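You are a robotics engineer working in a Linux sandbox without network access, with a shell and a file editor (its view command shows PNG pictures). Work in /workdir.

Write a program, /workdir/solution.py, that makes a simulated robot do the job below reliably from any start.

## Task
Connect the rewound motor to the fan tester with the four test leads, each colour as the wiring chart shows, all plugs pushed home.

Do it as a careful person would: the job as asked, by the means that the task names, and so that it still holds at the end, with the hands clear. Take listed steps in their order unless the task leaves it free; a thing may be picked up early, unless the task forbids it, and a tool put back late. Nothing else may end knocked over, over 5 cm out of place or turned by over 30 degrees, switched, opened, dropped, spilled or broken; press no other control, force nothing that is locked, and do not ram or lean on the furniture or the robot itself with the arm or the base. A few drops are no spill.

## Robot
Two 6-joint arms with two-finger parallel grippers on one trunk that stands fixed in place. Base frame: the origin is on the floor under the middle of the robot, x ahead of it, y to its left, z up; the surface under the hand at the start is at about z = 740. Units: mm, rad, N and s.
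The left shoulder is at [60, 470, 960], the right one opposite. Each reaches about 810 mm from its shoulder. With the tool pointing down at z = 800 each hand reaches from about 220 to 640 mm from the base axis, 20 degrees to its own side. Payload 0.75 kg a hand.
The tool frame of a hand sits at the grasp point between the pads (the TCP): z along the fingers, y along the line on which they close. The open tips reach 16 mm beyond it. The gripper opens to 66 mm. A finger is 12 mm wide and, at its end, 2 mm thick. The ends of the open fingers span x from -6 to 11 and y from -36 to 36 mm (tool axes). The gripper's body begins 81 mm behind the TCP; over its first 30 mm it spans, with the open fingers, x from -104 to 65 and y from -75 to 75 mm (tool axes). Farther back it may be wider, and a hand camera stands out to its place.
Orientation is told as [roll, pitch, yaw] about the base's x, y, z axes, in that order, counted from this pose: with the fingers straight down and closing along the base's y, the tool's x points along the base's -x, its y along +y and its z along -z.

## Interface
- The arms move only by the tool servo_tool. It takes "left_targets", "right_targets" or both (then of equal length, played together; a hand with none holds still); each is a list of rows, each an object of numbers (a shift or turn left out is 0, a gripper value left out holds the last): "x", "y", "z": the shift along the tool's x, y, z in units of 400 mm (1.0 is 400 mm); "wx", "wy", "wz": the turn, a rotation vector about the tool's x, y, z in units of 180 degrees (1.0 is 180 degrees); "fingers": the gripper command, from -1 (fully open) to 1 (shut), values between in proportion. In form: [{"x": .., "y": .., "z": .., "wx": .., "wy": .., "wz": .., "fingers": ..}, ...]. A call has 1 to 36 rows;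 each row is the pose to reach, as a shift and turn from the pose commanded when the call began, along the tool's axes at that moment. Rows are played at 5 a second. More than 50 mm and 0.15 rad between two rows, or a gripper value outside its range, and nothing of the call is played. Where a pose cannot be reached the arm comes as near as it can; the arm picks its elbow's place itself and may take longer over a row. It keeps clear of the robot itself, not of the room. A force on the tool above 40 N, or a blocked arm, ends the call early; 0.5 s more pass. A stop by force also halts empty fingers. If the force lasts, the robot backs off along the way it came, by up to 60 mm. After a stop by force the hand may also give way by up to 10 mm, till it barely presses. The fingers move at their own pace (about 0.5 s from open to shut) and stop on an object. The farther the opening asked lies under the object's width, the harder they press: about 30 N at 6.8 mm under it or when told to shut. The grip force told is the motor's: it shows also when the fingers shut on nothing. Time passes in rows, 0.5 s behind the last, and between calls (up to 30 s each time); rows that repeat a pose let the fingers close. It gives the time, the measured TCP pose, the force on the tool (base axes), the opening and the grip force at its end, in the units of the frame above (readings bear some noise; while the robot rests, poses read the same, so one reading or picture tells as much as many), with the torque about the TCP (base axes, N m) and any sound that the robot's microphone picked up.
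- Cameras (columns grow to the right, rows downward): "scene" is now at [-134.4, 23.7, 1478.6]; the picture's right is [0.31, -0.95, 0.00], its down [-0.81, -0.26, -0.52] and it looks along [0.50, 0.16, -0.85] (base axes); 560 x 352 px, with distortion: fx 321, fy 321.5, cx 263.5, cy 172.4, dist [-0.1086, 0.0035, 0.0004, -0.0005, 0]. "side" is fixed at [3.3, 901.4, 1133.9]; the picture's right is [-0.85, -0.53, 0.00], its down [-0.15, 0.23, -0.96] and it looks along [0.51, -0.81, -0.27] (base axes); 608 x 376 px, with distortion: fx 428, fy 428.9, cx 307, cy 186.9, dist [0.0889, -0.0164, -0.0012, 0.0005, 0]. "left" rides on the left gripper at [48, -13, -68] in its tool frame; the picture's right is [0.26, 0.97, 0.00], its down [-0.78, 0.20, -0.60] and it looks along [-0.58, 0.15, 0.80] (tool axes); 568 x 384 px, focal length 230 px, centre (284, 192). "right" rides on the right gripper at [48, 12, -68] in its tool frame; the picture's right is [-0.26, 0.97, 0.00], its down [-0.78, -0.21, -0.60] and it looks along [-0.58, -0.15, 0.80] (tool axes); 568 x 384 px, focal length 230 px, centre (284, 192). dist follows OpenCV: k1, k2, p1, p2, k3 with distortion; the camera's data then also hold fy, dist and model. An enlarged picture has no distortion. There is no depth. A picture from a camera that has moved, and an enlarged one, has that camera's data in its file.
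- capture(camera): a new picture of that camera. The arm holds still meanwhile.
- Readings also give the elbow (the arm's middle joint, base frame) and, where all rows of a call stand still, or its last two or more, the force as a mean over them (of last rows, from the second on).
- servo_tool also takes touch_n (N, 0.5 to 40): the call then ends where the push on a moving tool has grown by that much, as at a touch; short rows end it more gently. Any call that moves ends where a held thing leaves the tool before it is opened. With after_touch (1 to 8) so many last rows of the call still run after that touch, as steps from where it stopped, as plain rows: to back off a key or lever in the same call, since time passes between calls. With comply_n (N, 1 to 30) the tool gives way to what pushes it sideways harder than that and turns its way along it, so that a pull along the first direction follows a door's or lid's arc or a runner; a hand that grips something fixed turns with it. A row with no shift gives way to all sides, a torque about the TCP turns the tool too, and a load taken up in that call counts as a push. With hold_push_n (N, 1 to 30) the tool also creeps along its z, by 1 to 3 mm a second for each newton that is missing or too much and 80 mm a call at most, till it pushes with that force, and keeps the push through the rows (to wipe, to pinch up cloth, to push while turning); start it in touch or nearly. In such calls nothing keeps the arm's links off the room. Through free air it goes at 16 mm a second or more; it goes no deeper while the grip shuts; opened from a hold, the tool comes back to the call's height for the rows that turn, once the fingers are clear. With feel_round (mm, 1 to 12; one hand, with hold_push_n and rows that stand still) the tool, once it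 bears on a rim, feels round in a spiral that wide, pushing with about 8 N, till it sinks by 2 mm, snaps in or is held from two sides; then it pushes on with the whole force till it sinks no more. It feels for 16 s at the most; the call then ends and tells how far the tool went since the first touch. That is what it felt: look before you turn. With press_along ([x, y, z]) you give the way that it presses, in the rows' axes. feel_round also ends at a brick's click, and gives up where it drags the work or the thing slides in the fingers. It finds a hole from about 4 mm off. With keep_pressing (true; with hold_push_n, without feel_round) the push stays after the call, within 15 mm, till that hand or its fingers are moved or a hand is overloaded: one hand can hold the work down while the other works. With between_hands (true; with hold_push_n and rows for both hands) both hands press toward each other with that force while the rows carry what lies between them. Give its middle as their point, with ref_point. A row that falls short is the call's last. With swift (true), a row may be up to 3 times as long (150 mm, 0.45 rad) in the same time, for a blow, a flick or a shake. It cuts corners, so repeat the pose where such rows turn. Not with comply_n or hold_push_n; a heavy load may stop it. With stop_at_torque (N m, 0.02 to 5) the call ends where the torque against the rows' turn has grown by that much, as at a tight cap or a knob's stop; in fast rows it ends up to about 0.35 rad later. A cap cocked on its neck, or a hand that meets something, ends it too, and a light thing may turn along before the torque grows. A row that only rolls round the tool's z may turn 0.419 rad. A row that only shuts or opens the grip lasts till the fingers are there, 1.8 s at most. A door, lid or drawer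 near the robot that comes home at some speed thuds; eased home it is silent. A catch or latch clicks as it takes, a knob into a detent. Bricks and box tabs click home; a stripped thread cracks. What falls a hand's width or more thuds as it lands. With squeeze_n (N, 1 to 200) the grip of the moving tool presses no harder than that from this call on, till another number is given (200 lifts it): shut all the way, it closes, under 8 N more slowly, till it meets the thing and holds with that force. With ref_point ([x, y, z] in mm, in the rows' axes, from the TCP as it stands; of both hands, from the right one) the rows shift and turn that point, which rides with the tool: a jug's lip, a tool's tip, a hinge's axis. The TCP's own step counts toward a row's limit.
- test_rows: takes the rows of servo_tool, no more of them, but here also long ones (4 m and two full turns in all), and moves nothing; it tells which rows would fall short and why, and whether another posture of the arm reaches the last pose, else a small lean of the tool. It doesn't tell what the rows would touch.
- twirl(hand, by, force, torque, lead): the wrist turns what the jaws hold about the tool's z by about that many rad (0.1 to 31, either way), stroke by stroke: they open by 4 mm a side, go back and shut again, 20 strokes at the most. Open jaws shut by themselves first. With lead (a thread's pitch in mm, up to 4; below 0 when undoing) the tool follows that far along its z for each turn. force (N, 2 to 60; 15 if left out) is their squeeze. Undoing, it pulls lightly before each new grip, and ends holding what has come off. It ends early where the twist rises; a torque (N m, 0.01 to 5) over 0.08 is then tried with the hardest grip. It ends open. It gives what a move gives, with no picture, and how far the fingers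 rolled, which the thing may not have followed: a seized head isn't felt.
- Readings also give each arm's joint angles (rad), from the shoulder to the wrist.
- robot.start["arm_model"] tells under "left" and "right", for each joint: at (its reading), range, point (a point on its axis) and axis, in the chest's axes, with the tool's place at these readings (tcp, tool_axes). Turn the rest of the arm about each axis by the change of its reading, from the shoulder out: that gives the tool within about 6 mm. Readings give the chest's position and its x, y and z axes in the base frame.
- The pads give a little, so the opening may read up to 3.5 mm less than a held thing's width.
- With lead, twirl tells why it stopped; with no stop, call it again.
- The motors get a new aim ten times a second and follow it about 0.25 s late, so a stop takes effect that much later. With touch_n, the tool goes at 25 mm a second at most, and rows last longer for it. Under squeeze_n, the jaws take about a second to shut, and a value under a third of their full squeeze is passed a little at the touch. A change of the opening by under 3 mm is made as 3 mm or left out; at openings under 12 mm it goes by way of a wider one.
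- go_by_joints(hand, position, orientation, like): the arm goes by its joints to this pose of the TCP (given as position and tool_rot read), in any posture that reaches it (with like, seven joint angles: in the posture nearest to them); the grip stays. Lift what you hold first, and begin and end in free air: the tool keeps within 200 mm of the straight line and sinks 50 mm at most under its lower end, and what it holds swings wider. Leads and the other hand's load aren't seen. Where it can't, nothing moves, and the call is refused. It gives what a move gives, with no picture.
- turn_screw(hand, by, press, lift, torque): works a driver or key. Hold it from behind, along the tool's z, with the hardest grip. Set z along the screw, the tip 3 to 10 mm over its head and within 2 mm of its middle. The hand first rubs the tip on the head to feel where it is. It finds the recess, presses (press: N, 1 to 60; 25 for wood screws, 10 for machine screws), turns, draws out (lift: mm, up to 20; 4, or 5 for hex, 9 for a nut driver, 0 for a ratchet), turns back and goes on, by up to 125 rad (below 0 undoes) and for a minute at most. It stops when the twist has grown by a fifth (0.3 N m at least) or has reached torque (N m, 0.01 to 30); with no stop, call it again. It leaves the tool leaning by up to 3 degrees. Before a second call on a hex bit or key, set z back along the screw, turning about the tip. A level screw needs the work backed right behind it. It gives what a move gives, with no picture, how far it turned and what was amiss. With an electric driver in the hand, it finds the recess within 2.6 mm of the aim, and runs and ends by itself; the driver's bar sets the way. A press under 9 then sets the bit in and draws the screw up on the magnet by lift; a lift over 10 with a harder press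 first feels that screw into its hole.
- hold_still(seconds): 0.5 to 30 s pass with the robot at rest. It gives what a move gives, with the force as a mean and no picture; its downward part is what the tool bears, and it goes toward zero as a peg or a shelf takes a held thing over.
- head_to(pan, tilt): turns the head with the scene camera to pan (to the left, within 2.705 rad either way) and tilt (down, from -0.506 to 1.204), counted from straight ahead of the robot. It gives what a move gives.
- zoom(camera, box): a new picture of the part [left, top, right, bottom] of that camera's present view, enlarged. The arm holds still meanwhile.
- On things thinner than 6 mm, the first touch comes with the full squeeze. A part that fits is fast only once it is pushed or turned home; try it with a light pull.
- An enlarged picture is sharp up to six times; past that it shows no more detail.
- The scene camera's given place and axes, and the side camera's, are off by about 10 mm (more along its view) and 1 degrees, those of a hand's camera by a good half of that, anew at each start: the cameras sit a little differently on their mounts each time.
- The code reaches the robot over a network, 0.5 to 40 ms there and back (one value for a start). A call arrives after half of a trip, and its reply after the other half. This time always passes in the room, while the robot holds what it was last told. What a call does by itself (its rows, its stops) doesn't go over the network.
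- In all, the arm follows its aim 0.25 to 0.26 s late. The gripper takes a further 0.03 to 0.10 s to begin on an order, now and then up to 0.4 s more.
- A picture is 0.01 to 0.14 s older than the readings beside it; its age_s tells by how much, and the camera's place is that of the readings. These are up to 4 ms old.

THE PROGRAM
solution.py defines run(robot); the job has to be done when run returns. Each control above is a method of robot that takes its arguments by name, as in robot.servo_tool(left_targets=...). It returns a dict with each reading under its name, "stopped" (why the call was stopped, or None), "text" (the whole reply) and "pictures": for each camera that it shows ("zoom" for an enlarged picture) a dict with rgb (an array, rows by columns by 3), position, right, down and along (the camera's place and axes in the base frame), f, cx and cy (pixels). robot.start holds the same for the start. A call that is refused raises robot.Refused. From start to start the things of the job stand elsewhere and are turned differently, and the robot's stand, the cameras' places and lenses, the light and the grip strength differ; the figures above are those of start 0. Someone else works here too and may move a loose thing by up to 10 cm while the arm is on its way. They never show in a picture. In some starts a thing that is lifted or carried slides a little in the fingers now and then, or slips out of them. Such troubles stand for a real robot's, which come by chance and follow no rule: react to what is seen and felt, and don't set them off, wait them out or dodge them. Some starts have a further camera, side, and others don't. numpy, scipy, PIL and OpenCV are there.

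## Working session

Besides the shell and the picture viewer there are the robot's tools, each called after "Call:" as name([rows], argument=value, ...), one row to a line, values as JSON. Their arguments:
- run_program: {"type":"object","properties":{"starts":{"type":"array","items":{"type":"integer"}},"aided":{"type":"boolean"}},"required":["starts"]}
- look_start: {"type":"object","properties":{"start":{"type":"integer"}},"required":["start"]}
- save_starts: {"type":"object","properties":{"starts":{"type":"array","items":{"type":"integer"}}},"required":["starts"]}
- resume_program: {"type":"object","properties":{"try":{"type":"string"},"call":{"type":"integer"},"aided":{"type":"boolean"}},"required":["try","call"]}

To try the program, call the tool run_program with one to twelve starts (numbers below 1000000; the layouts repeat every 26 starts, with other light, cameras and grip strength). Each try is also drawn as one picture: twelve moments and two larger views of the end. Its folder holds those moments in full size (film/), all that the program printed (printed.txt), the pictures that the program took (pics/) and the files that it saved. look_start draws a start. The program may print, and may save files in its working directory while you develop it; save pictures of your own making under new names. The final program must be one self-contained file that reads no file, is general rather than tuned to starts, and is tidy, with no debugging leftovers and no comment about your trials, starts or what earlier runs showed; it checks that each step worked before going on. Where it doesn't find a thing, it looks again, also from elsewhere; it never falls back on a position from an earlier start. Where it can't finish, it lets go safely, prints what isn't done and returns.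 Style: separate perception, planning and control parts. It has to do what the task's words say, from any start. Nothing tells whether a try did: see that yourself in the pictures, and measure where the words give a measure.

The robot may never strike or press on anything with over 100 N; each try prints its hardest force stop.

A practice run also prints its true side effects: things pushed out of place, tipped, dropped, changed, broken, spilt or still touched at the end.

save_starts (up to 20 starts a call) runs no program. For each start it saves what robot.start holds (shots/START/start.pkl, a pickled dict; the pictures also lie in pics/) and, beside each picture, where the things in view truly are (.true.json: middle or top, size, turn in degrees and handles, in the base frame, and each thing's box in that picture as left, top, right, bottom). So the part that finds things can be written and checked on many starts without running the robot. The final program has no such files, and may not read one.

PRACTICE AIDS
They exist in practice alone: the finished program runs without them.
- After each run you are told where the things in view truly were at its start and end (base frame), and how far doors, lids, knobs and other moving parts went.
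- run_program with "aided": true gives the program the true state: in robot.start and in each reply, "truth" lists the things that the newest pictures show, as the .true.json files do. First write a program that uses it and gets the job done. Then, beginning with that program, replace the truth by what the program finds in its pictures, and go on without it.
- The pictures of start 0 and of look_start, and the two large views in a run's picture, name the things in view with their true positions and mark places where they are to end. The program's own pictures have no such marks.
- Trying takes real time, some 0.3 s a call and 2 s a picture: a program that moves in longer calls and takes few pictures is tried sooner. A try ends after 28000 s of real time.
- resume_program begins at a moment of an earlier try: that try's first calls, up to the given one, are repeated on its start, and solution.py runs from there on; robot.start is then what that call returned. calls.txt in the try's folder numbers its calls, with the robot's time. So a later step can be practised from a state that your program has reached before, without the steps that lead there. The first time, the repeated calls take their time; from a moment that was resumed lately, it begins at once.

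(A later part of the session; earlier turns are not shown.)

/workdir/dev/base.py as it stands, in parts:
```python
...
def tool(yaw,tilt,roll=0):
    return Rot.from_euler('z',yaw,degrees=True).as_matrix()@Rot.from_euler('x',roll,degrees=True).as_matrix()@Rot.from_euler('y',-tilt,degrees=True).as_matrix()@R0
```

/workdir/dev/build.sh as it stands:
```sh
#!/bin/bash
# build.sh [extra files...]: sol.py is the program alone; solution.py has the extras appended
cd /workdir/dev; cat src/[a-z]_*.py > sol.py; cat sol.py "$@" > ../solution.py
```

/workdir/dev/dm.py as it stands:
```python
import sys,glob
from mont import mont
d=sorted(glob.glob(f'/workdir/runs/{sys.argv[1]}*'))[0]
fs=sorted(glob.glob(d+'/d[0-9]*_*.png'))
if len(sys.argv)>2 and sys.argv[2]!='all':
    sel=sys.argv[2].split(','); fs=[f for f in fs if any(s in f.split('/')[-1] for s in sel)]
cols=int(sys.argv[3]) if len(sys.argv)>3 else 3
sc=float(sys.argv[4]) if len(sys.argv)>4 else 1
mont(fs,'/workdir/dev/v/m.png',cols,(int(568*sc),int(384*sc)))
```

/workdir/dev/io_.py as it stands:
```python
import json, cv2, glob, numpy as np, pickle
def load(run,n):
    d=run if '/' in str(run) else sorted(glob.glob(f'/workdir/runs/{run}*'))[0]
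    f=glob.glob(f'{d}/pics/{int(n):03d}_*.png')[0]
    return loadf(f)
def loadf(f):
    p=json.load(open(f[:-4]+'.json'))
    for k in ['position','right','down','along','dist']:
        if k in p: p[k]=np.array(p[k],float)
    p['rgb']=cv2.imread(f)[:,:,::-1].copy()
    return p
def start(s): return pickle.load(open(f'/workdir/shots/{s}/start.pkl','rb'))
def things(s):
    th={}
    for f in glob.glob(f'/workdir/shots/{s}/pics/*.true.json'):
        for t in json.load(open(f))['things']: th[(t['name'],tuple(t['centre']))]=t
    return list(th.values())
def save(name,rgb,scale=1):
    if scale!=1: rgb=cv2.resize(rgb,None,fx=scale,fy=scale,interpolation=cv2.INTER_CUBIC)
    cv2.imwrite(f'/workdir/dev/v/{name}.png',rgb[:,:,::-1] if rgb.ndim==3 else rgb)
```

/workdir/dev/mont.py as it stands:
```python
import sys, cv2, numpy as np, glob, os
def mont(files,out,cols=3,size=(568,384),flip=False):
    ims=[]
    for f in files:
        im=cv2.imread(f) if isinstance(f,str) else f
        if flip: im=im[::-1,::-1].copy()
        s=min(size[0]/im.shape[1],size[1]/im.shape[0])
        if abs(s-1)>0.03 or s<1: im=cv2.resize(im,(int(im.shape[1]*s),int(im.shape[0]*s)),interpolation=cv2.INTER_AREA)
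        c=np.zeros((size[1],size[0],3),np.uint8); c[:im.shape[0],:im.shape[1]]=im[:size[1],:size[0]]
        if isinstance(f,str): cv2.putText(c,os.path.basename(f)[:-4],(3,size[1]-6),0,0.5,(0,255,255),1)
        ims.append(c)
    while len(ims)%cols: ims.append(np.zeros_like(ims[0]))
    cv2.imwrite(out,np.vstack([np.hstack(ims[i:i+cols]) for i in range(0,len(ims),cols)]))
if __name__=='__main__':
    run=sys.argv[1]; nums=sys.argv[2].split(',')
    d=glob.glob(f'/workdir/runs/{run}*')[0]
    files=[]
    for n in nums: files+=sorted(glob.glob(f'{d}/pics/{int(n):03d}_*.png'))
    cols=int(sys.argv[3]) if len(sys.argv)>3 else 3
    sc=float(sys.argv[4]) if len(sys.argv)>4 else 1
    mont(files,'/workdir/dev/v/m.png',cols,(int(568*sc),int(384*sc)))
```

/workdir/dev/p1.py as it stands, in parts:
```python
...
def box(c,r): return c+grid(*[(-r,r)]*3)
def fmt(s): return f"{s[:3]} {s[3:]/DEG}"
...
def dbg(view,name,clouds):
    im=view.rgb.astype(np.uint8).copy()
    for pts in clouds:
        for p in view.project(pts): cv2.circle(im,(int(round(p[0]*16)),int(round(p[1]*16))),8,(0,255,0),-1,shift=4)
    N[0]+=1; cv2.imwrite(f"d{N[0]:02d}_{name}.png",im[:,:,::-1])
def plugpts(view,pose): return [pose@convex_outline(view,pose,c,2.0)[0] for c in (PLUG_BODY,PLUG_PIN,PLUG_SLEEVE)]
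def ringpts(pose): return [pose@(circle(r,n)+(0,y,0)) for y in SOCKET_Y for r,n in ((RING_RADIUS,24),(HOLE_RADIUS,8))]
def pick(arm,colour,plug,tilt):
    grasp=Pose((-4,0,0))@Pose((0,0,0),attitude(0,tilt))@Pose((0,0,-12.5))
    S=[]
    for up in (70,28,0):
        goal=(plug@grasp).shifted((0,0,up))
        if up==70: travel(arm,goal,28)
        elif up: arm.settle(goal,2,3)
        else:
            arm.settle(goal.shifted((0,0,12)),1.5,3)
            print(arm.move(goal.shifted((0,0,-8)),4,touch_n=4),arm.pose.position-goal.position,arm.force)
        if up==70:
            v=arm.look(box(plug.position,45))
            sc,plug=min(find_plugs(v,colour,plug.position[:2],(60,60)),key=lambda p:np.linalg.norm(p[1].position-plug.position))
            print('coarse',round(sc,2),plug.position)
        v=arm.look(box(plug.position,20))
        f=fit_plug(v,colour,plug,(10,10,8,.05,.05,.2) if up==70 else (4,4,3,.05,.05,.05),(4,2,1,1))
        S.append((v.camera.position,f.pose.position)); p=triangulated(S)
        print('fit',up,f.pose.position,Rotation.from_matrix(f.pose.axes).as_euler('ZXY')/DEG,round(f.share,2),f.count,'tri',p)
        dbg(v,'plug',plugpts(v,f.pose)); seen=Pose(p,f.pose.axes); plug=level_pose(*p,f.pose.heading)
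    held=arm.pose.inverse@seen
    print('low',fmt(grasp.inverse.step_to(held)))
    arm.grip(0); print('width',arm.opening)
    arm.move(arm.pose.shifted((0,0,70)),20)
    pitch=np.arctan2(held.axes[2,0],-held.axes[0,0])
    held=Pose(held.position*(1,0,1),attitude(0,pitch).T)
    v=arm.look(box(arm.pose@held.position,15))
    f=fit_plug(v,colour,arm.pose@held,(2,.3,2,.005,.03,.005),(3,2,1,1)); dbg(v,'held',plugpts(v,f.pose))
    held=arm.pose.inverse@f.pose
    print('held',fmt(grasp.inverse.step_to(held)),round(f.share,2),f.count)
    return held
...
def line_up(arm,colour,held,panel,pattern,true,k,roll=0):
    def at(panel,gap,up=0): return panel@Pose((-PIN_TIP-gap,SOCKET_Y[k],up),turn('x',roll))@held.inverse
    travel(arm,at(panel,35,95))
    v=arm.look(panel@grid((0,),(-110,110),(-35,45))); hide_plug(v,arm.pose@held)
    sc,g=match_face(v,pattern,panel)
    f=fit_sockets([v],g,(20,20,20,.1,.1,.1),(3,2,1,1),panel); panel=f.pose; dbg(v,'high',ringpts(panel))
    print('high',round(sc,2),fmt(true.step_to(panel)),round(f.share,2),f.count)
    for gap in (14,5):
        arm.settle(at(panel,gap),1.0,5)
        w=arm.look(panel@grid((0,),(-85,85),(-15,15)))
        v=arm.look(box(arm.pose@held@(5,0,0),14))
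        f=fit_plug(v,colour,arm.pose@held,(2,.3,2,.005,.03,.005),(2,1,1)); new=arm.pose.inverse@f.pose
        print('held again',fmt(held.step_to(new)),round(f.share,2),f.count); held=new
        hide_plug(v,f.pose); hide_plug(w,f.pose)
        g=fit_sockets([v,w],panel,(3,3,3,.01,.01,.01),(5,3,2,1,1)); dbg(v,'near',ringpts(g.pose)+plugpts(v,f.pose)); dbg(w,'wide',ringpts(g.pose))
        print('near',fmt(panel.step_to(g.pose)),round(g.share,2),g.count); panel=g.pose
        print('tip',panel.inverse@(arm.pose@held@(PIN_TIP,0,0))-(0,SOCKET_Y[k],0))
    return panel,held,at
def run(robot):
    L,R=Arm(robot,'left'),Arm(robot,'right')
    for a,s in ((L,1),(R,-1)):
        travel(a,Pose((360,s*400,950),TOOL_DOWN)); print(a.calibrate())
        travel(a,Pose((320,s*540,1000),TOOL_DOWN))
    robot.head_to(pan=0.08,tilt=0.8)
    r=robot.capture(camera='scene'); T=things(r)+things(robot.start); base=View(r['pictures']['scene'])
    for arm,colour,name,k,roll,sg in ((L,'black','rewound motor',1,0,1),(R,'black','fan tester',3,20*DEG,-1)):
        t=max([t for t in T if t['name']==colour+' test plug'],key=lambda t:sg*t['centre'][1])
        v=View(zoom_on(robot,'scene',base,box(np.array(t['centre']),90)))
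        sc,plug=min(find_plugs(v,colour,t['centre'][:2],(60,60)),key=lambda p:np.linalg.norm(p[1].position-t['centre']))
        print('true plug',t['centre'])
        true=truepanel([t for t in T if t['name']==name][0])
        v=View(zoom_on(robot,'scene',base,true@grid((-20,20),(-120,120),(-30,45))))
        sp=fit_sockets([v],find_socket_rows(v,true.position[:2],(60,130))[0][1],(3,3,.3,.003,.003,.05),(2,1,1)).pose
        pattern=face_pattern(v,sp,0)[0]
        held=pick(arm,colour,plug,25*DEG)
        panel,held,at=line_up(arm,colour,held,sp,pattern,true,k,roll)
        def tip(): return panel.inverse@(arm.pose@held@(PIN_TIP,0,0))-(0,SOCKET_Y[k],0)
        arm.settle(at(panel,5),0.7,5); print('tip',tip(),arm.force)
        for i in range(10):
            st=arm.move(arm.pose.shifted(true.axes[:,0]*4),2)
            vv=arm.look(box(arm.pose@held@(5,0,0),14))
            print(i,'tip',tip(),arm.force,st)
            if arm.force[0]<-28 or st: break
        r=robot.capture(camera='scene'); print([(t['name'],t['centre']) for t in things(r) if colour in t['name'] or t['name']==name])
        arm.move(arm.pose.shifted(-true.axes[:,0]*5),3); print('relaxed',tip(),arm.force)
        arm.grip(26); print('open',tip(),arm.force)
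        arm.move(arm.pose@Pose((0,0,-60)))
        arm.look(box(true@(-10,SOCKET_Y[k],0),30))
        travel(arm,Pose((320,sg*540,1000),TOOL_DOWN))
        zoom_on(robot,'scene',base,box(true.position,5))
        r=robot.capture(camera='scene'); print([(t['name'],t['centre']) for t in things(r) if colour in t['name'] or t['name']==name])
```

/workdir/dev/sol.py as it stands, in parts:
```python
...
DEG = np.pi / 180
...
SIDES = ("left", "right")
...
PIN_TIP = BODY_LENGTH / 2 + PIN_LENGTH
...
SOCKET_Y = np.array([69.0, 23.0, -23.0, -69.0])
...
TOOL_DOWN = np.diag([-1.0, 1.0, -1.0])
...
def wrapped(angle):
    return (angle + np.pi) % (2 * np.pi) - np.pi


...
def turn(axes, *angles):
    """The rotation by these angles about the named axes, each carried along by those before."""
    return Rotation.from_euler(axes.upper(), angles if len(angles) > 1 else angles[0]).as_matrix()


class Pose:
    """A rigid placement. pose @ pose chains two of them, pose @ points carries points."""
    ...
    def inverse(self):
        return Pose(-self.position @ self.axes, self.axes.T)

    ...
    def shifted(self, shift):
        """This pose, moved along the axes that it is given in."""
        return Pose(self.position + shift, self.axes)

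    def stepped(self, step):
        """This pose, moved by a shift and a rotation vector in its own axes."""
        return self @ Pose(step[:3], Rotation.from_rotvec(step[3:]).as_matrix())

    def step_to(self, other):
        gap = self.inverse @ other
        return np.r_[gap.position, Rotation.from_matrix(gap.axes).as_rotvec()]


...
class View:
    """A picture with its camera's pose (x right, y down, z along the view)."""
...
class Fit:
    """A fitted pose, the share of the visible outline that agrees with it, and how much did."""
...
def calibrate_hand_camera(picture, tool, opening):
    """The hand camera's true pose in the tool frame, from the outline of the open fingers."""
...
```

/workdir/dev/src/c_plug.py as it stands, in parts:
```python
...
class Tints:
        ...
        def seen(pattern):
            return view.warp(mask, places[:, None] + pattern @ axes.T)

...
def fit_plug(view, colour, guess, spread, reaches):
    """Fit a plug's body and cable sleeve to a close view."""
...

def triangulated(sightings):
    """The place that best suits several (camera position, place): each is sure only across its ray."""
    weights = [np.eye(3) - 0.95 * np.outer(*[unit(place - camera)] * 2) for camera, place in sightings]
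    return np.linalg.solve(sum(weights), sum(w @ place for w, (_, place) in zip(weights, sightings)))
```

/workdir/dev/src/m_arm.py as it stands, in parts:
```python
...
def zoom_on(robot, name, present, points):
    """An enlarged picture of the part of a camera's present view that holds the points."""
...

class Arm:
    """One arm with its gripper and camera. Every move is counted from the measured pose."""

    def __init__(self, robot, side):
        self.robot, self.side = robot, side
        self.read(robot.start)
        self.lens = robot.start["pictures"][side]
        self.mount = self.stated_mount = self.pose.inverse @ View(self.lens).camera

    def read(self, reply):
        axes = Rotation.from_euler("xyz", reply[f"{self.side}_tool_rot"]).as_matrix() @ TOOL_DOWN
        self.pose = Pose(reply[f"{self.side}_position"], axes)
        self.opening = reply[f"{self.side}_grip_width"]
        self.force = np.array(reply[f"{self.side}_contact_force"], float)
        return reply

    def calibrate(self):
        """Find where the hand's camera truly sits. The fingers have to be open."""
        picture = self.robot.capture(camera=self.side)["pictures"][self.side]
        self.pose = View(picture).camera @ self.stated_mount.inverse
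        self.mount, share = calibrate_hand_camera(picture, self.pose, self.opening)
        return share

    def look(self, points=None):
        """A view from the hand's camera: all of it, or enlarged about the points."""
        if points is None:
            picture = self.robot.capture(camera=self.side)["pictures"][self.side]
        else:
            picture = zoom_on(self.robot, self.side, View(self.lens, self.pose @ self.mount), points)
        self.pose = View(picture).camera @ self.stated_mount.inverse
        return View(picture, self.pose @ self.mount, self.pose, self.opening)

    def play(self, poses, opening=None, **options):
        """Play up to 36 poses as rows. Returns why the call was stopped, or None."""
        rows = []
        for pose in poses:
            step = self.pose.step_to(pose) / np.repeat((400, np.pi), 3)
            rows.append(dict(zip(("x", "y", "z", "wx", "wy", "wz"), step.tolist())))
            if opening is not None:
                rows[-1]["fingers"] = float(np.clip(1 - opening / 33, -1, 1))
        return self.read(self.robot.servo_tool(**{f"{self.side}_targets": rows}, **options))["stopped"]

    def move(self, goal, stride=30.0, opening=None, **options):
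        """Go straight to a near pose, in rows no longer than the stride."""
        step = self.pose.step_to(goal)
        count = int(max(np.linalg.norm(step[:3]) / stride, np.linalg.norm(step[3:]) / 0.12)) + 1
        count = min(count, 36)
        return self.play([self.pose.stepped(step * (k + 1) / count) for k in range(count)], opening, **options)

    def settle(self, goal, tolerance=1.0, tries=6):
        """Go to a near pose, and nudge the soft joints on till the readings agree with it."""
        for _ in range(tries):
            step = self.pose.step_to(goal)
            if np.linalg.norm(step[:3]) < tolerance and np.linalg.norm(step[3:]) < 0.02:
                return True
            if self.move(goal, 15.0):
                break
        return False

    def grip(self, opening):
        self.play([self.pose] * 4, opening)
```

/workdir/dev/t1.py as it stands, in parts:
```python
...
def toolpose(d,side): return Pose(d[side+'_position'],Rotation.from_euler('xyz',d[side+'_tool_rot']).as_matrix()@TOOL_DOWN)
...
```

View /workdir/dev/v/m.png

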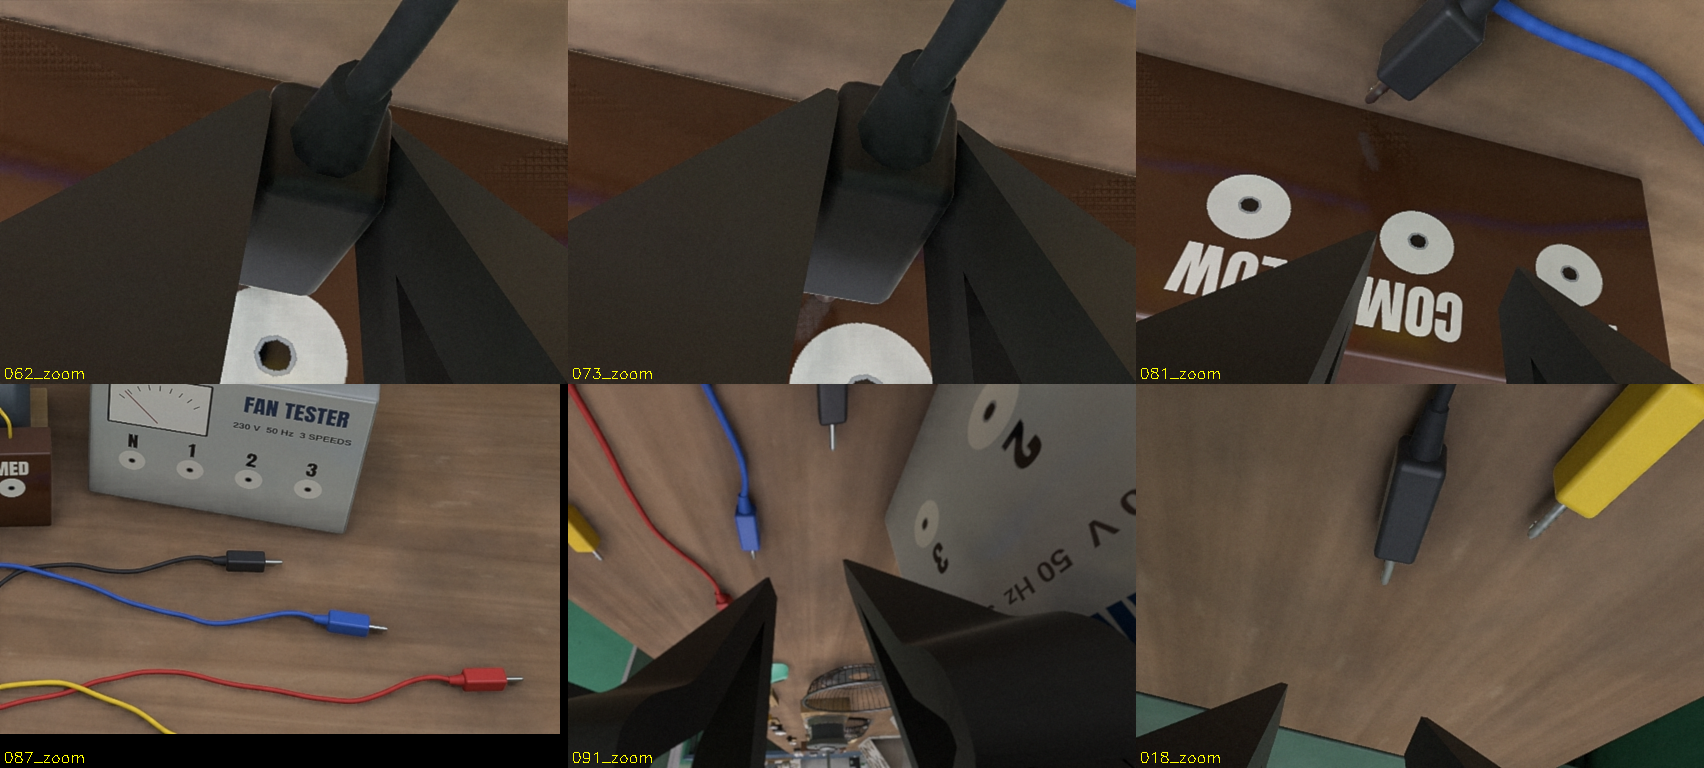

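```bash
cd /workdir/dev; python3 - <<'EOF'
s=open('src/c_plug.py').read()
s=s[:s.index('\n\ndef triangulated')]
s+='''

def fit_held_plug(view, colour, held):
    """Fit the plug between the fingers, allowing for a slide. Poses are in the tool frame."""
    fits = [fit_plug(view, colour, view.tool @ held.stepped((ahead, 0, up, 0, 0, 0)),
                     (3, 0.3, 3, 0.005, 0.04, 0.005), (2.5, 1.5, 1, 1))
            for ahead, up in ((0, 0), (-5, 0), (5, 0), (0, -3), (0, 3))]
    best = max(fits, key=lambda fit: fit.count * fit.share)
    return Fit(view.tool.inverse @ best.pose, best.share, best.count)
'''
open('src/c_plug.py','w').write(s)

s=open('src/m_arm.py').read()
s=s[:s.index('class Arm:')]+'''class Arm:
    """One arm with its gripper and camera. Every move is counted from the measured pose.

    The hand is truly turned a few degrees from its reading; twist holds that turn as last seen.
    """

    def __init__(self, robot, side):
        self.robot, self.side, self.twist = robot, side, Pose()
        self.read(robot.start)
        self.lens = robot.start["pictures"][side]
        self.mount = self.stated_mount = self.reading.inverse @ View(self.lens).camera

    @property
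    def pose(self):
        return self.reading @ self.twist

    def read(self, reply):
        axes = Rotation.from_euler("xyz", reply[f"{self.side}_tool_rot"]).as_matrix() @ TOOL_DOWN
        self.reading = Pose(reply[f"{self.side}_position"], axes)
        self.opening = reply[f"{self.side}_grip_width"]
        self.force = np.array(reply[f"{self.side}_contact_force"], float)
        self.reply = reply
        return reply

    def calibrate(self):
        """Find where the hand's camera truly sits. The fingers have to be open."""
        picture = self.robot.capture(camera=self.side)["pictures"][self.side]
        self.mount, share = calibrate_hand_camera(picture, View(picture).camera @ self.stated_mount.inverse,
                                                  self.opening)
        return share

    def true_up(self, seen, axes):
        """Correct the twist so that a thing seen at this pose gets its known axes; returns its pose."""
        relative = self.pose.inverse @ seen
        self.twist = Pose(axes=self.reading.axes.T @ axes @ relative.axes.T)
        return self.pose @ relative

    def look(self, points=None):
        """A view from the hand's camera: all of it, or enlarged about the points."""
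        if points is None:
            picture = self.robot.capture(camera=self.side)["pictures"][self.side]
        else:
            picture = zoom_on(self.robot, self.side, View(self.lens, self.pose @ self.mount), points)
        self.reading = View(picture).camera @ self.stated_mount.inverse
        return View(picture, self.pose @ self.mount, self.pose, self.opening)

    def play(self, poses, opening=None, **options):
        """Play up to 36 poses as rows. Returns why the call was stopped, or None."""
        rows = []
        for pose in poses:
            step = self.reading.step_to(pose @ self.twist.inverse) / np.repeat((400, np.pi), 3)
            rows.append(dict(zip(("x", "y", "z", "wx", "wy", "wz"), step.tolist())))
            if opening is not None:
                rows[-1]["fingers"] = float(np.clip(1 - opening / 33, -1, 1))
        return self.read(self.robot.servo_tool(**{f"{self.side}_targets": rows}, **options))["stopped"]

'''+s[s.index('    def move(self, goal'):]
open('src/m_arm.py','w').write(s)

s=open('p1.py').read()
s=s.replace("S.append((v.camera.position,f.pose.position)); p=triangulated(S)","p=f.pose.position").replace(",f.count,'tri',p)",",f.count)")
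s=s.replace("""    f=fit_plug(v,colour,arm.pose@held,(2,.3,2,.005,.03,.005),(3,2,1,1)); dbg(v,'held',plugpts(v,f.pose))
    held=arm.pose.inverse@f.pose
""","""    f=fit_held_plug(v,colour,held); held=f.pose; dbg(v,'held',plugpts(v,arm.pose@held))
""")
s=s.replace("""(3,2,1,1),panel); panel=f.pose; dbg(v,'high',ringpts(panel))
    print('high',round(sc,2),fmt(true.step_to(panel)),round(f.share,2),f.count)
""","""(3,2,1,1),panel); dbg(v,'high',ringpts(f.pose)); panel=arm.true_up(f.pose,panel.axes)
    print('high',round(sc,2),fmt(true.step_to(panel)),'twist',fmt(Pose().step_to(arm.twist)),round(f.share,2),f.count)
""")
s=s.replace("""        f=fit_plug(v,colour,arm.pose@held,(2,.3,2,.005,.03,.005),(2,1,1)); new=arm.pose.inverse@f.pose
""","""        f=fit_held_plug(v,colour,held); new=f.pose; f.pose=arm.pose@new
""")
s=s.replace("(3,3,3,.01,.01,.01),(5,3,2,1,1))","(4,4,4,.015,.015,.015),(6,4,2,1,1))")
s=s.replace("((L,'black','rewound motor',1,0,1),(R,'black','fan tester',3,20*DEG,-1))","((L,'blue','rewound motor',2,0,1),(R,'blue','fan tester',1,25*DEG,-1))")
s=s.replace("25*DEG)\n","20*DEG)\n").replace("grasp=Pose((-4,0,0))","grasp=Pose((-2,0,0))")
s=s.replace("print(i,'tip',tip(),arm.force,st)","print(i,'tip',tip(),arm.force,st,[(k,x) for k,x in arm.reply.items() if 'sound' in k or 'hear' in k])")
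s=s.replace("(5,0,0),14","(8,0,0),16")
open('p1.py','w').write(s)
EOF
./build.sh p1.py
```

```text
(no output)
```

Call:
run_program(starts=[3], aided=true)

```text
start 3: the program ran to its end; ended at 102 s after 139 calls; force stops 1, the hardest at 46 N; side effects: none; picture: runs/011_start3/film.png
truly, at the start (base frame, mm): yellow test lead middle [371.0, 111.0, 743.0]; yellow test plug middle [388.0, 383.0, 746.0], turned -9.0 degrees; yellow test plug middle [345.0, -158.0, 746.0], turned -178.0 degrees; black test lead middle [468.0, 157.0, 743.0]; black test plug middle [428.0, 415.0, 746.0], turned 126.0 degrees; black test plug middle [509.0, -99.0, 746.0], turned -35.0 degrees; red test lead middle [382.0, 8.0, 743.0]; red test plug middle [356.0, 277.0, 746.0], turned -100.0 degrees; red test plug middle [415.0, -260.0, 746.0], turned -32.0 degrees; blue test lead middle [476.0, 91.0, 743.0]; blue test plug middle [503.0, 350.0, 746.0], turned -77.0 degrees; blue test plug middle [456.0, -167.0, 746.0], turned -121.0 degrees; rewound motor middle [596.0, 171.0, 805.0], turned -83.0 degrees; fan tester middle [624.0, -74.0, 815.0], turned -98.0 degrees
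truly, at the end (base frame, mm): yellow test lead middle [371.0, 111.0, 743.0]; yellow test plug middle [388.0, 383.0, 746.0], turned -9.0 degrees; yellow test plug middle [345.0, -158.0, 746.0], turned -177.0 degrees; black test lead middle [468.0, 157.0, 743.0]; black test plug middle [428.0, 415.0, 746.0], turned 159.0 degrees; black test plug middle [509.0, -99.0, 746.0], turned 67.0 degrees; red test lead middle [382.0, 7.0, 743.0]; red test plug middle [356.0, 277.0, 746.0], turned -99.0 degrees; red test plug middle [415.0, -260.0, 746.0], turned -34.0 degrees; blue test lead middle [455.0, 107.0, 743.0]; blue test plug middle [505.0, 347.0, 746.0], turned -180.0 degrees; blue test plug middle [538.0, -34.0, 747.0], turned 4.0 degrees; knurled thumb screw middle [342.0, -572.0, 757.0], turned -90.0 degrees; knurled thumb screw middle [388.0, -572.0, 757.0], turned -90.0 degrees; cabin fan rotor middle [387.0, -424.0, 754.0], turned -50.0 degrees; cabin fan rear guard middle [570.0, -510.0, 762.0], turned -78.0 degrees
one []
2 tip [ 4.1 -3.2 -0.1] [-7.2  7.3  1.5] None []
3 tip [ 7.7 -2.7 -0.7] [-8.2  7.4  0.5] None []
4 tip [12.3 -2.1 -0.5] [-7.3  7.1  1.3] None []
5 tip [16.1 -2.9 -0.6] [-8.4  6.   1.1] None []
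6 tip [20.7 -3.1  0.1] [-9.   7.2  2.2] None []
7 tip [23.6 -3.2 -0.4] [-9.6  7.3  0.6] None []
8 tip [28.  -3.5 -1. ] [-8.6  6.7  2. ] None []
9 tip [30.7 -4.1 -1.1] [-10.5   6.9   0.7] None []
[('blue test lead', [476.0, 91.0, 743.0]), ('blue test plug', [503.0, 350.0, 746.0]), ('blue test plug', [456.0, -167.0, 746.0]), ('rewound motor', [596.0, 171.0, 805.0])]
relaxed [30.6 -3.6 -2.4] [ 4.4 -2.9  0.7]
open [29.9 -3.2 -3.6] [ 4.9 -4.2  0. ]
[('blue test lead', [476.0, 91.0, 743.0]), ('blue test plug', [503.0, 350.0, 746.0]), ('blue test plug', [456.0, -167.0, 746.0])]
true plug [456.0, -167.0, 746.0]
coarse 1.17 [ 460.5 -172.5  746.5]
fit 70 [ 460.8 -172.6  747.8] [-93.5   1.8  -0.9] 0.93 154
fit 28 [ 457.8 -171.9  745.3] [-93.6  -3.9  -0.3] 0.81 125
stopped in row 4 (right hand): the force on the tool changed by as much as was asked; the commanded pose now lies on the row's line, as far along as the tool got [ 0.2 -1.1  3.7] [3.3 4.3 3.3]
fit 0 [ 456.7 -171.9  744.9] [-93.   -3.4  -1.5] 0.75 104
low [-0.6 -0.6 -4.2] [-3.5 -1.6  0.8]
width 12.0
held [-4.8 -0.3 -1. ] [-0.  -2.5  0. ] 0.86 65
high 0.91 [0.9 4.3 2.6] [-0.   0.  -0.3] twist [0. 0. 0.] [-1.6  0.7  4.1] 0.86 198
held again [-0.5  0.2  0.1] [-0.  -0.4 -0.1] 0.99 76
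near [-4.1  2.5 -0.4] [-0.3  0.1  0.3] 0.94 144
tip [-11.5  -2.7  -3.3]
held again [-0.2  0.   0.2] [-0.   0.3 -0. ] 0.96 73
near [ 0.4 -0.6 -0.2] [-0.1  0.1 -0.1] 0.88 167
tip [-5.2  1.3 -0.6]
tip [-6.6 -1.5 -3.8] [ 0.  -0.1 -1.3]
0 tip [-4.  -0.1 -0.7] [-6.1 -4.5 -0.9] None []
1 tip [2.  2.4 7.3] [-10.1  -8.1   0.4] None []
2 tip [2.  4.  6.6] [-14.6 -11.9   2.1] None []
3 tip [2.1 5.  5.7] [-17.7 -12.1   3.1] None []
4 tip [2.1 6.8 4.9] [-19.3 -13.6   3.6] None []
5 tip [2.4 9.  3.6] [-22.  -15.5   4.2] None []
6 tip [ 2.1 10.6  2.4] [-23.9 -16.2   5.2] None []
7 tip [ 2.4 12.   1.7] [-25.8 -17.8   5.4] None []
8 tip [ 2.4 14.8  0.4] [-30.  -19.    6.2] None []
[('blue test lead', [456.0, 111.0, 753.0]), ('blue test plug', [505.0, 347.0, 746.0]), ('blue test plug', [538.0, -25.0, 792.0]), ('fan tester', [624.0, -74.0, 815.0])]
relaxed [ 2.2 15.7 -0.1] [-5.6  1.5  5. ]
open [13.5  9.6  2.2] [-5.5 -1.1  0.9]
[('blue test lead', [455.0, 107.0, 743.0]), ('blue test plug', [505.0, 347.0, 746.0]), ('blue test plug', [538.0, -34.0, 747.0])]
```

```bash
cd /workdir/dev; head -24 ../runs/011_start3/printed.txt | cut -c1-220; python3 dm.py 011 d01,d03,d04,d10,d12,d13,d14,d15,d17 3 1
```

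```text
0.9852941176470589
0.9264705882352942
true plug [503.0, 350.0, 746.0]
coarse 1.15 [497.5 342.  746.5]
fit 70 [497.  343.8 738.5] [88.3  3.5  0.2] 0.84 162
fit 28 [496.1 347.8 740.4] [88.1 -2.2  3.1] 0.96 137
stopped in row 3 (left hand): the force on the tool changed by as much as was asked; the commanded pose now lies on the row's line, as far along as the tool got [ 6.3 -4.5 24.8] [-2.   1.   0.9]
fit 0 [496.4 348.1 740.9] [88.1 -2.2  3. ] 0.97 140
low [  5.4   7.6 -24.2] [-1.3  2.2  2.2]
width 0.0
held [  5.4   0.  -24.2] [-0.   2.3  0. ] 0.0 0
high 0.89 [-0.4  0.8  5.6] [-0.   0.  -0.6] twist [0. 0. 0.] [-3.7 -3.5  4.2] 0.89 230
held again [0. 0. 0.] [-0.  0. -0.] 0.0 0
near [-0.8  2.6  1.4] [-0.2 -0.3  0.7] 0.97 148
tip [-14.8  -0.8  -3.1]
held again [ 0. -0.  0.] [ 0. -0.  0.] 0.0 0
near [ 0.2 -0.2 -0.8] [ 0.3 -0.2  0.4] 1.0 232
tip [-5.3  0.3  0.6]
tip [-4.7 -0.7  0.2] [-2.   4.1  1.2]
0 tip [-3.5 -2.8 -0.8] [-7.1  6.8  2.4] None []
1 tip [ 0.2 -2.2  0. ] [-7.3  5.9  0.6] None []
2 tip [ 4.1 -3.2 -0.1] [-7.2  7.3  1.5] None []
3 tip [ 7.7 -2.7 -0.7] [-8.2  7.4  0.5] None []
4 tip [12.3 -2.1 -0.5] [-7.3  7.1  1.3] None []
```

View /workdir/dev/v/m.png

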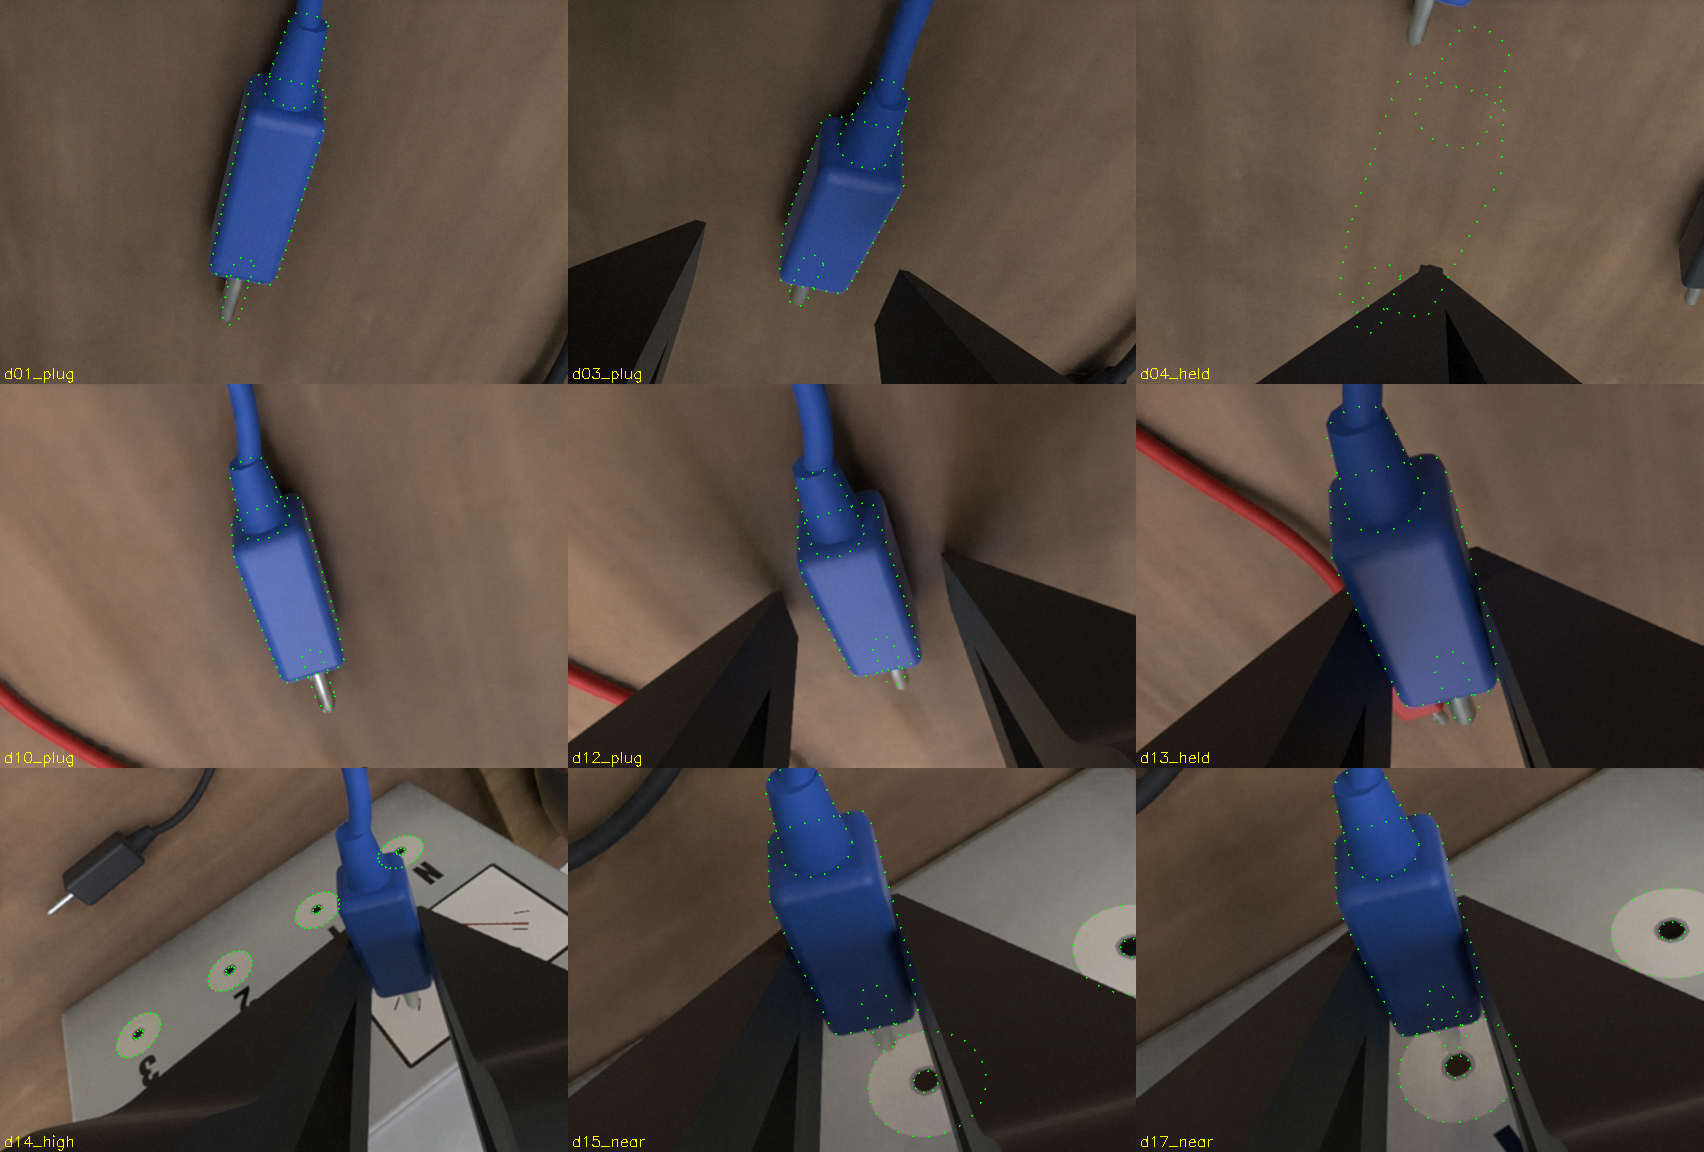

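```bash
cd /workdir/dev; cat > src/h_kin.py <<'EOF'

# =================================================================================================
# Planning: the arms' kinematics
# =================================================================================================

SHOULDERS = {"left": np.array([60.0, 470.0, 960.0]), "right": np.array([60.0, -470.0, 960.0])}
UPPER_ARM, FOREARM, HAND_LENGTH = 305.8, 300.0, 200.0


def joint_angles(side, pose):
    """Waist, upper arm's lean, elbow, forearm roll, wrist bend and wrist roll for a tool pose.

    Where the wrist lies out of reach, the arm is told as stretched toward it.
    """
    x, y, z = pose.position - HAND_LENGTH * pose.axes[:, 2] - SHOULDERS[side]
    span, waist, slope = np.linalg.norm((x, y, z)), np.arctan2(y, x), np.arctan2(np.hypot(x, y), z)
    raised, dropped = (np.arccos(np.clip((a * a + span * span - b * b) / (2 * a * span), -1, 1))
                       for a, b in ((UPPER_ARM, FOREARM), (FOREARM, UPPER_ARM)))
    hand = turn("zy", waist, slope + dropped).T @ pose.axes
    return np.array([waist, slope - raised, raised + dropped, np.arctan2(hand[1, 2], hand[0, 2]),
                     np.arccos(np.clip(hand[2, 2], -1, 1)), np.arctan2(hand[2, 1], -hand[2, 0])])


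def arm_frames(side, joints):
    """The poses of elbow, wrist and tool at these joint angles."""
    waist, lean, elbow, *hand = joints
    upper = Pose(SHOULDERS[side], turn("zy", waist, lean)) @ Pose((0, 0, UPPER_ARM), turn("y", elbow))
    wrist = upper @ Pose((0, 0, FOREARM), turn("zyz", *hand))
    return upper, wrist, wrist @ Pose((0, 0, HAND_LENGTH))
EOF
cat >> src/m_arm.py <<'EOF'

    def edge_to(self, goal, onward):
        """Go to a near pose so that every joint comes in from the side that a move onward needs.

        The joints' friction then holds them all back alike each time, and they go on without slack.
        """
        joints = joint_angles(self.side, goal)
        lead = wrapped(joint_angles(self.side, goal.shifted(4 * onward)) - joints)
        run_up = lead + np.where(lead < 0, -1, 1) * JOINT_SLACK
        return self.play([arm_frames(self.side, joints - part * run_up)[2] for part in (1, 1, 0.5, 0.15, 0)])
EOF
sed -i 's/^UPPER_ARM, FOREARM.*/&\nJOINT_SLACK = np.array([0.008, 0.028, 0.02, 0.022, 0.012, 0.03])/' src/h_kin.py
python3 - <<'EOF'
s=open('p1.py').read()
s=s.replace("        arm.settle(at(panel,gap),1.0,5)\n","""        if gap==14: arm.settle(at(panel,gap),3.0,3)
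        else:
            for i in range(5):
                arm.edge_to(at(panel,gap),panel.axes[:,0]); print(' edge',panel.inverse@(arm.pose@held@(PIN_TIP,0,0))-(-gap,SOCKET_Y[k],0),fmt(at(panel,gap).step_to(arm.pose)))
""")
a=s.index("        arm.settle(at(panel,5),0.7,5)"); b=s.index("        r=robot.capture(camera='scene'); print([(t['name']")
s=s[:a]+"""        arm.edge_to(at(panel,2),panel.axes[:,0]); print('tip',tip(),arm.force)
        arm.look(box(arm.pose@held@(8,0,0),16))
        st=arm.play([arm.pose]*8,hold_push_n=20,feel_round=4,press_along=(arm.reading.axes.T@true.axes[:,0]).tolist())
        print('tip',tip(),arm.force,st); print(arm.reply['text'])
        arm.look(box(arm.pose@held@(8,0,0),16))
"""+s[b:]
s=s.replace("((L,'blue','rewound motor',2,0,1)","((L,'black','rewound motor',1,0,1)")
open('p1.py','w').write(s)
EOF
./build.sh p1.py; python3 - <<'EOF'
import sys; sys.path.insert(0,'/workdir/dev')
from io_ import *; from sol import *; from t1 import toolpose
np.set_printoptions(precision=3,suppress=True)
d=start(0)
for s in SIDES:
    p=toolpose(d,s); q=joint_angles(s,p); print(q,d[s+'_joint angles'],p.step_to(arm_frames(s,q)[2]),arm_frames(s,q)[0].position,d[s+'_elbow'])
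EOF
```

```text
[-0.685  0.236  1.221 -0.003  1.7   -0.685] [0.686, 0.04, 0.0, 1.417, 0.003, 1.698, 0.682] [ 0. -0.  0. -0.  0.  0.] [ 115.401  424.722 1257.312] [115.0, 425.0, 1256.9]
[ 1.087  0.678  0.743 -0.001  1.738  1.084] [1.087, 0.48, 0.0, 0.942, 0.0, 1.735, 1.082] [ 0.  0.  0. -0. -0.  0.] [ 149.164 -300.221 1198.198] [149.1, -299.7, 1198.0]
```

Call:
run_program(starts=[3], aided=true)

```text
start 3: the program ran to its end; ended at 104 s after 100 calls; force stops 0; side effects: none; picture: runs/012_start3/film.png
truly, at the start (base frame, mm): yellow test lead middle [371.0, 111.0, 743.0]; yellow test plug middle [388.0, 383.0, 746.0], turned -9.0 degrees; yellow test plug middle [345.0, -158.0, 746.0], turned -178.0 degrees; black test lead middle [468.0, 157.0, 743.0]; black test plug middle [428.0, 415.0, 746.0], turned 126.0 degrees; black test plug middle [509.0, -99.0, 746.0], turned -35.0 degrees; red test lead middle [382.0, 8.0, 743.0]; red test plug middle [356.0, 277.0, 746.0], turned -100.0 degrees; red test plug middle [415.0, -260.0, 746.0], turned -32.0 degrees; blue test lead middle [476.0, 91.0, 743.0]; blue test plug middle [503.0, 350.0, 746.0], turned -77.0 degrees; blue test plug middle [456.0, -167.0, 746.0], turned -121.0 degrees; rewound motor middle [596.0, 171.0, 805.0], turned -83.0 degrees; fan tester middle [624.0, -74.0, 815.0], turned -98.0 degrees
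truly, at the end (base frame, mm): yellow test lead middle [371.0, 111.0, 743.0]; yellow test plug middle [388.0, 383.0, 746.0], turned 10.0 degrees; yellow test plug middle [345.0, -158.0, 746.0], turned 177.0 degrees; black test lead middle [438.0, 106.0, 755.0]; black test plug middle [509.0, 188.0, 788.0], turned 100.0 degrees; black test plug middle [510.0, -91.0, 746.0], turned -138.0 degrees; red test lead middle [382.0, 8.0, 743.0]; red test plug middle [356.0, 277.0, 746.0], turned -99.0 degrees; red test plug middle [415.0, -260.0, 746.0], turned -30.0 degrees; blue test lead middle [455.0, 108.0, 751.0]; blue test plug middle [504.0, 345.0, 746.0], turned -10.0 degrees; blue test plug middle [553.0, -36.0, 788.0], turned -99.0 degrees; knurled thumb screw middle [342.0, -572.0, 757.0], turned -90.0 degrees; knurled thumb screw middle [388.0, -572.0, 757.0], turned -90.0 degrees; cabin fan rotor middle [387.0, -424.0, 754.0], turned -50.0 degrees; cabin fan rear guard middle [570.0, -510.0, 762.0], turned -78.0 degrees
e, as far along as the tool got [-2.7 -0.1  3.4] [-6.  -5.   0.8]
fit 0 [ 457.2 -170.3  746.7] [-93.1  -2.2  -1.2] 0.84 113
low [-0.6  2.9 -3.1] [-2.  -0.8  0.7]
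width 12.0
held [-3.4 -0.1 -1.3] [ 0.  -1.3 -0. ] 0.87 62
high 0.91 [0.7 4.2 3. ] [-0.   0.  -0.3] twist [0. 0. 0.] [-1.6  0.5  4.2] 0.84 205
held again [-0.1  0.1 -0.2] [ 0.  -0.4 -0. ] 0.96 69
near [-3.5  2.8 -0.3] [-0.1  0.1  0.2] 0.93 174
tip [-7.9 -2.3  0. ]
 edge [-5.4  1.   0.7] [ 5.   1.  -1.9] [-0.2  0.1 -0.1]
 edge [-0.1 -0.5 -0.3] [ 0.1 -0.5 -0.1] [0.1 0.1 0.1]
 edge [-0.2 -0.1  0.2] [ 0.  -0.1 -0.3] [-0.1  0.2 -0. ]
 edge [ 0.1  1.3 -0.1] [0.1 1.  0.6] [-0.  -0.  -0.2]
 edge [ 0.6 -1.3 -0.1] [-0.7 -1.1 -0.2] [ 0.1 -0.1  0.1]
held again [-0.1  0.   0. ] [ 0. -0. -0.] 0.97 70
near [ 0.  -0.3 -0.3] [-0.1 -0.   0. ] 0.9 166
tip [-4.5 -0.7  0. ]
tip [-1.6  0.7  0.8] [-9.7 -9.9  1.8]
tip [20.2  5.6 -2.2] [-4.1 -1.7  3.1] stopped in row 8 (right hand): it sank and bears again, or is held from two sides; the commanded pose is now the measured one
clock: 96.2
left_position: [319.9, 540.7, 1004.2]
left_tool_rot: [-0.053, 0.049, 0.077]
left_contact_force: [0.3, 0.5, 0.0]
left_mean force: [0.14, 0.04, 0.12]
left_wrist_torque: [0.02, 0.03, 0.0]
left_grip_width: 25.8
left_grip_force: 0.1
left_joint angles: [-0.297, -0.237, 0.0, 2.016, 0.042, 1.422, -0.227]
left_elbow: [47.8, 466.1, 1266.0]
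right_position: [550.1, -32.7, 797.5]
right_tool_rot: [0.353, -0.323, -0.201]
right_contact_force: [-4.1, -1.7, 3.1]
right_mean force: [-15.49, -9.74, 3.02]
right_wrist_torque: [-0.64, -1.61, -0.81]
right_grip_width: 11.8
right_grip_force: 33.1
right_joint angles: [0.74, 0.988, 0.0, 0.923, -0.054, 0.759, 0.913]
right_elbow: [269.1, -279.0, 1075.0]
right joints allow a turn about the tool's z of: [2.094, -3.84]
the right tool went since the first touch: [16.0, 3.2, -0.4]
chest position: [-0.3, -0.1, 960.1]
chest axes: [[1.0, 0.0, 0.0003], [0.0, 1.0, 0.0], [-0.0003, 0.0, 1.0]]
head pan, tilt: [0.082, 0.801]
heard: snap
stopped in row 8 (right hand): it sank and bears again, or is held from two sides; the commanded pose is now the measured one
[('blue test lead', [455.0, 108.0, 750.0]), ('blue test plug', [504.0, 345.0, 746.0]), ('blue test plug', [553.0, -35.0, 788.0]), ('fan tester', [627.0, -72.0, 815.0])]
relaxed [19.7  5.5 -2.1] [14.4 13.2  0.5]
open [16.4  5.3 -4.6] [ 7.2  7.  -1.6]
[('blue test lead', [455.0, 108.0, 751.0]), ('blue test plug', [504.0, 345.0, 746.0]), ('blue test plug', [553.0, -36.0, 788.0])]
```

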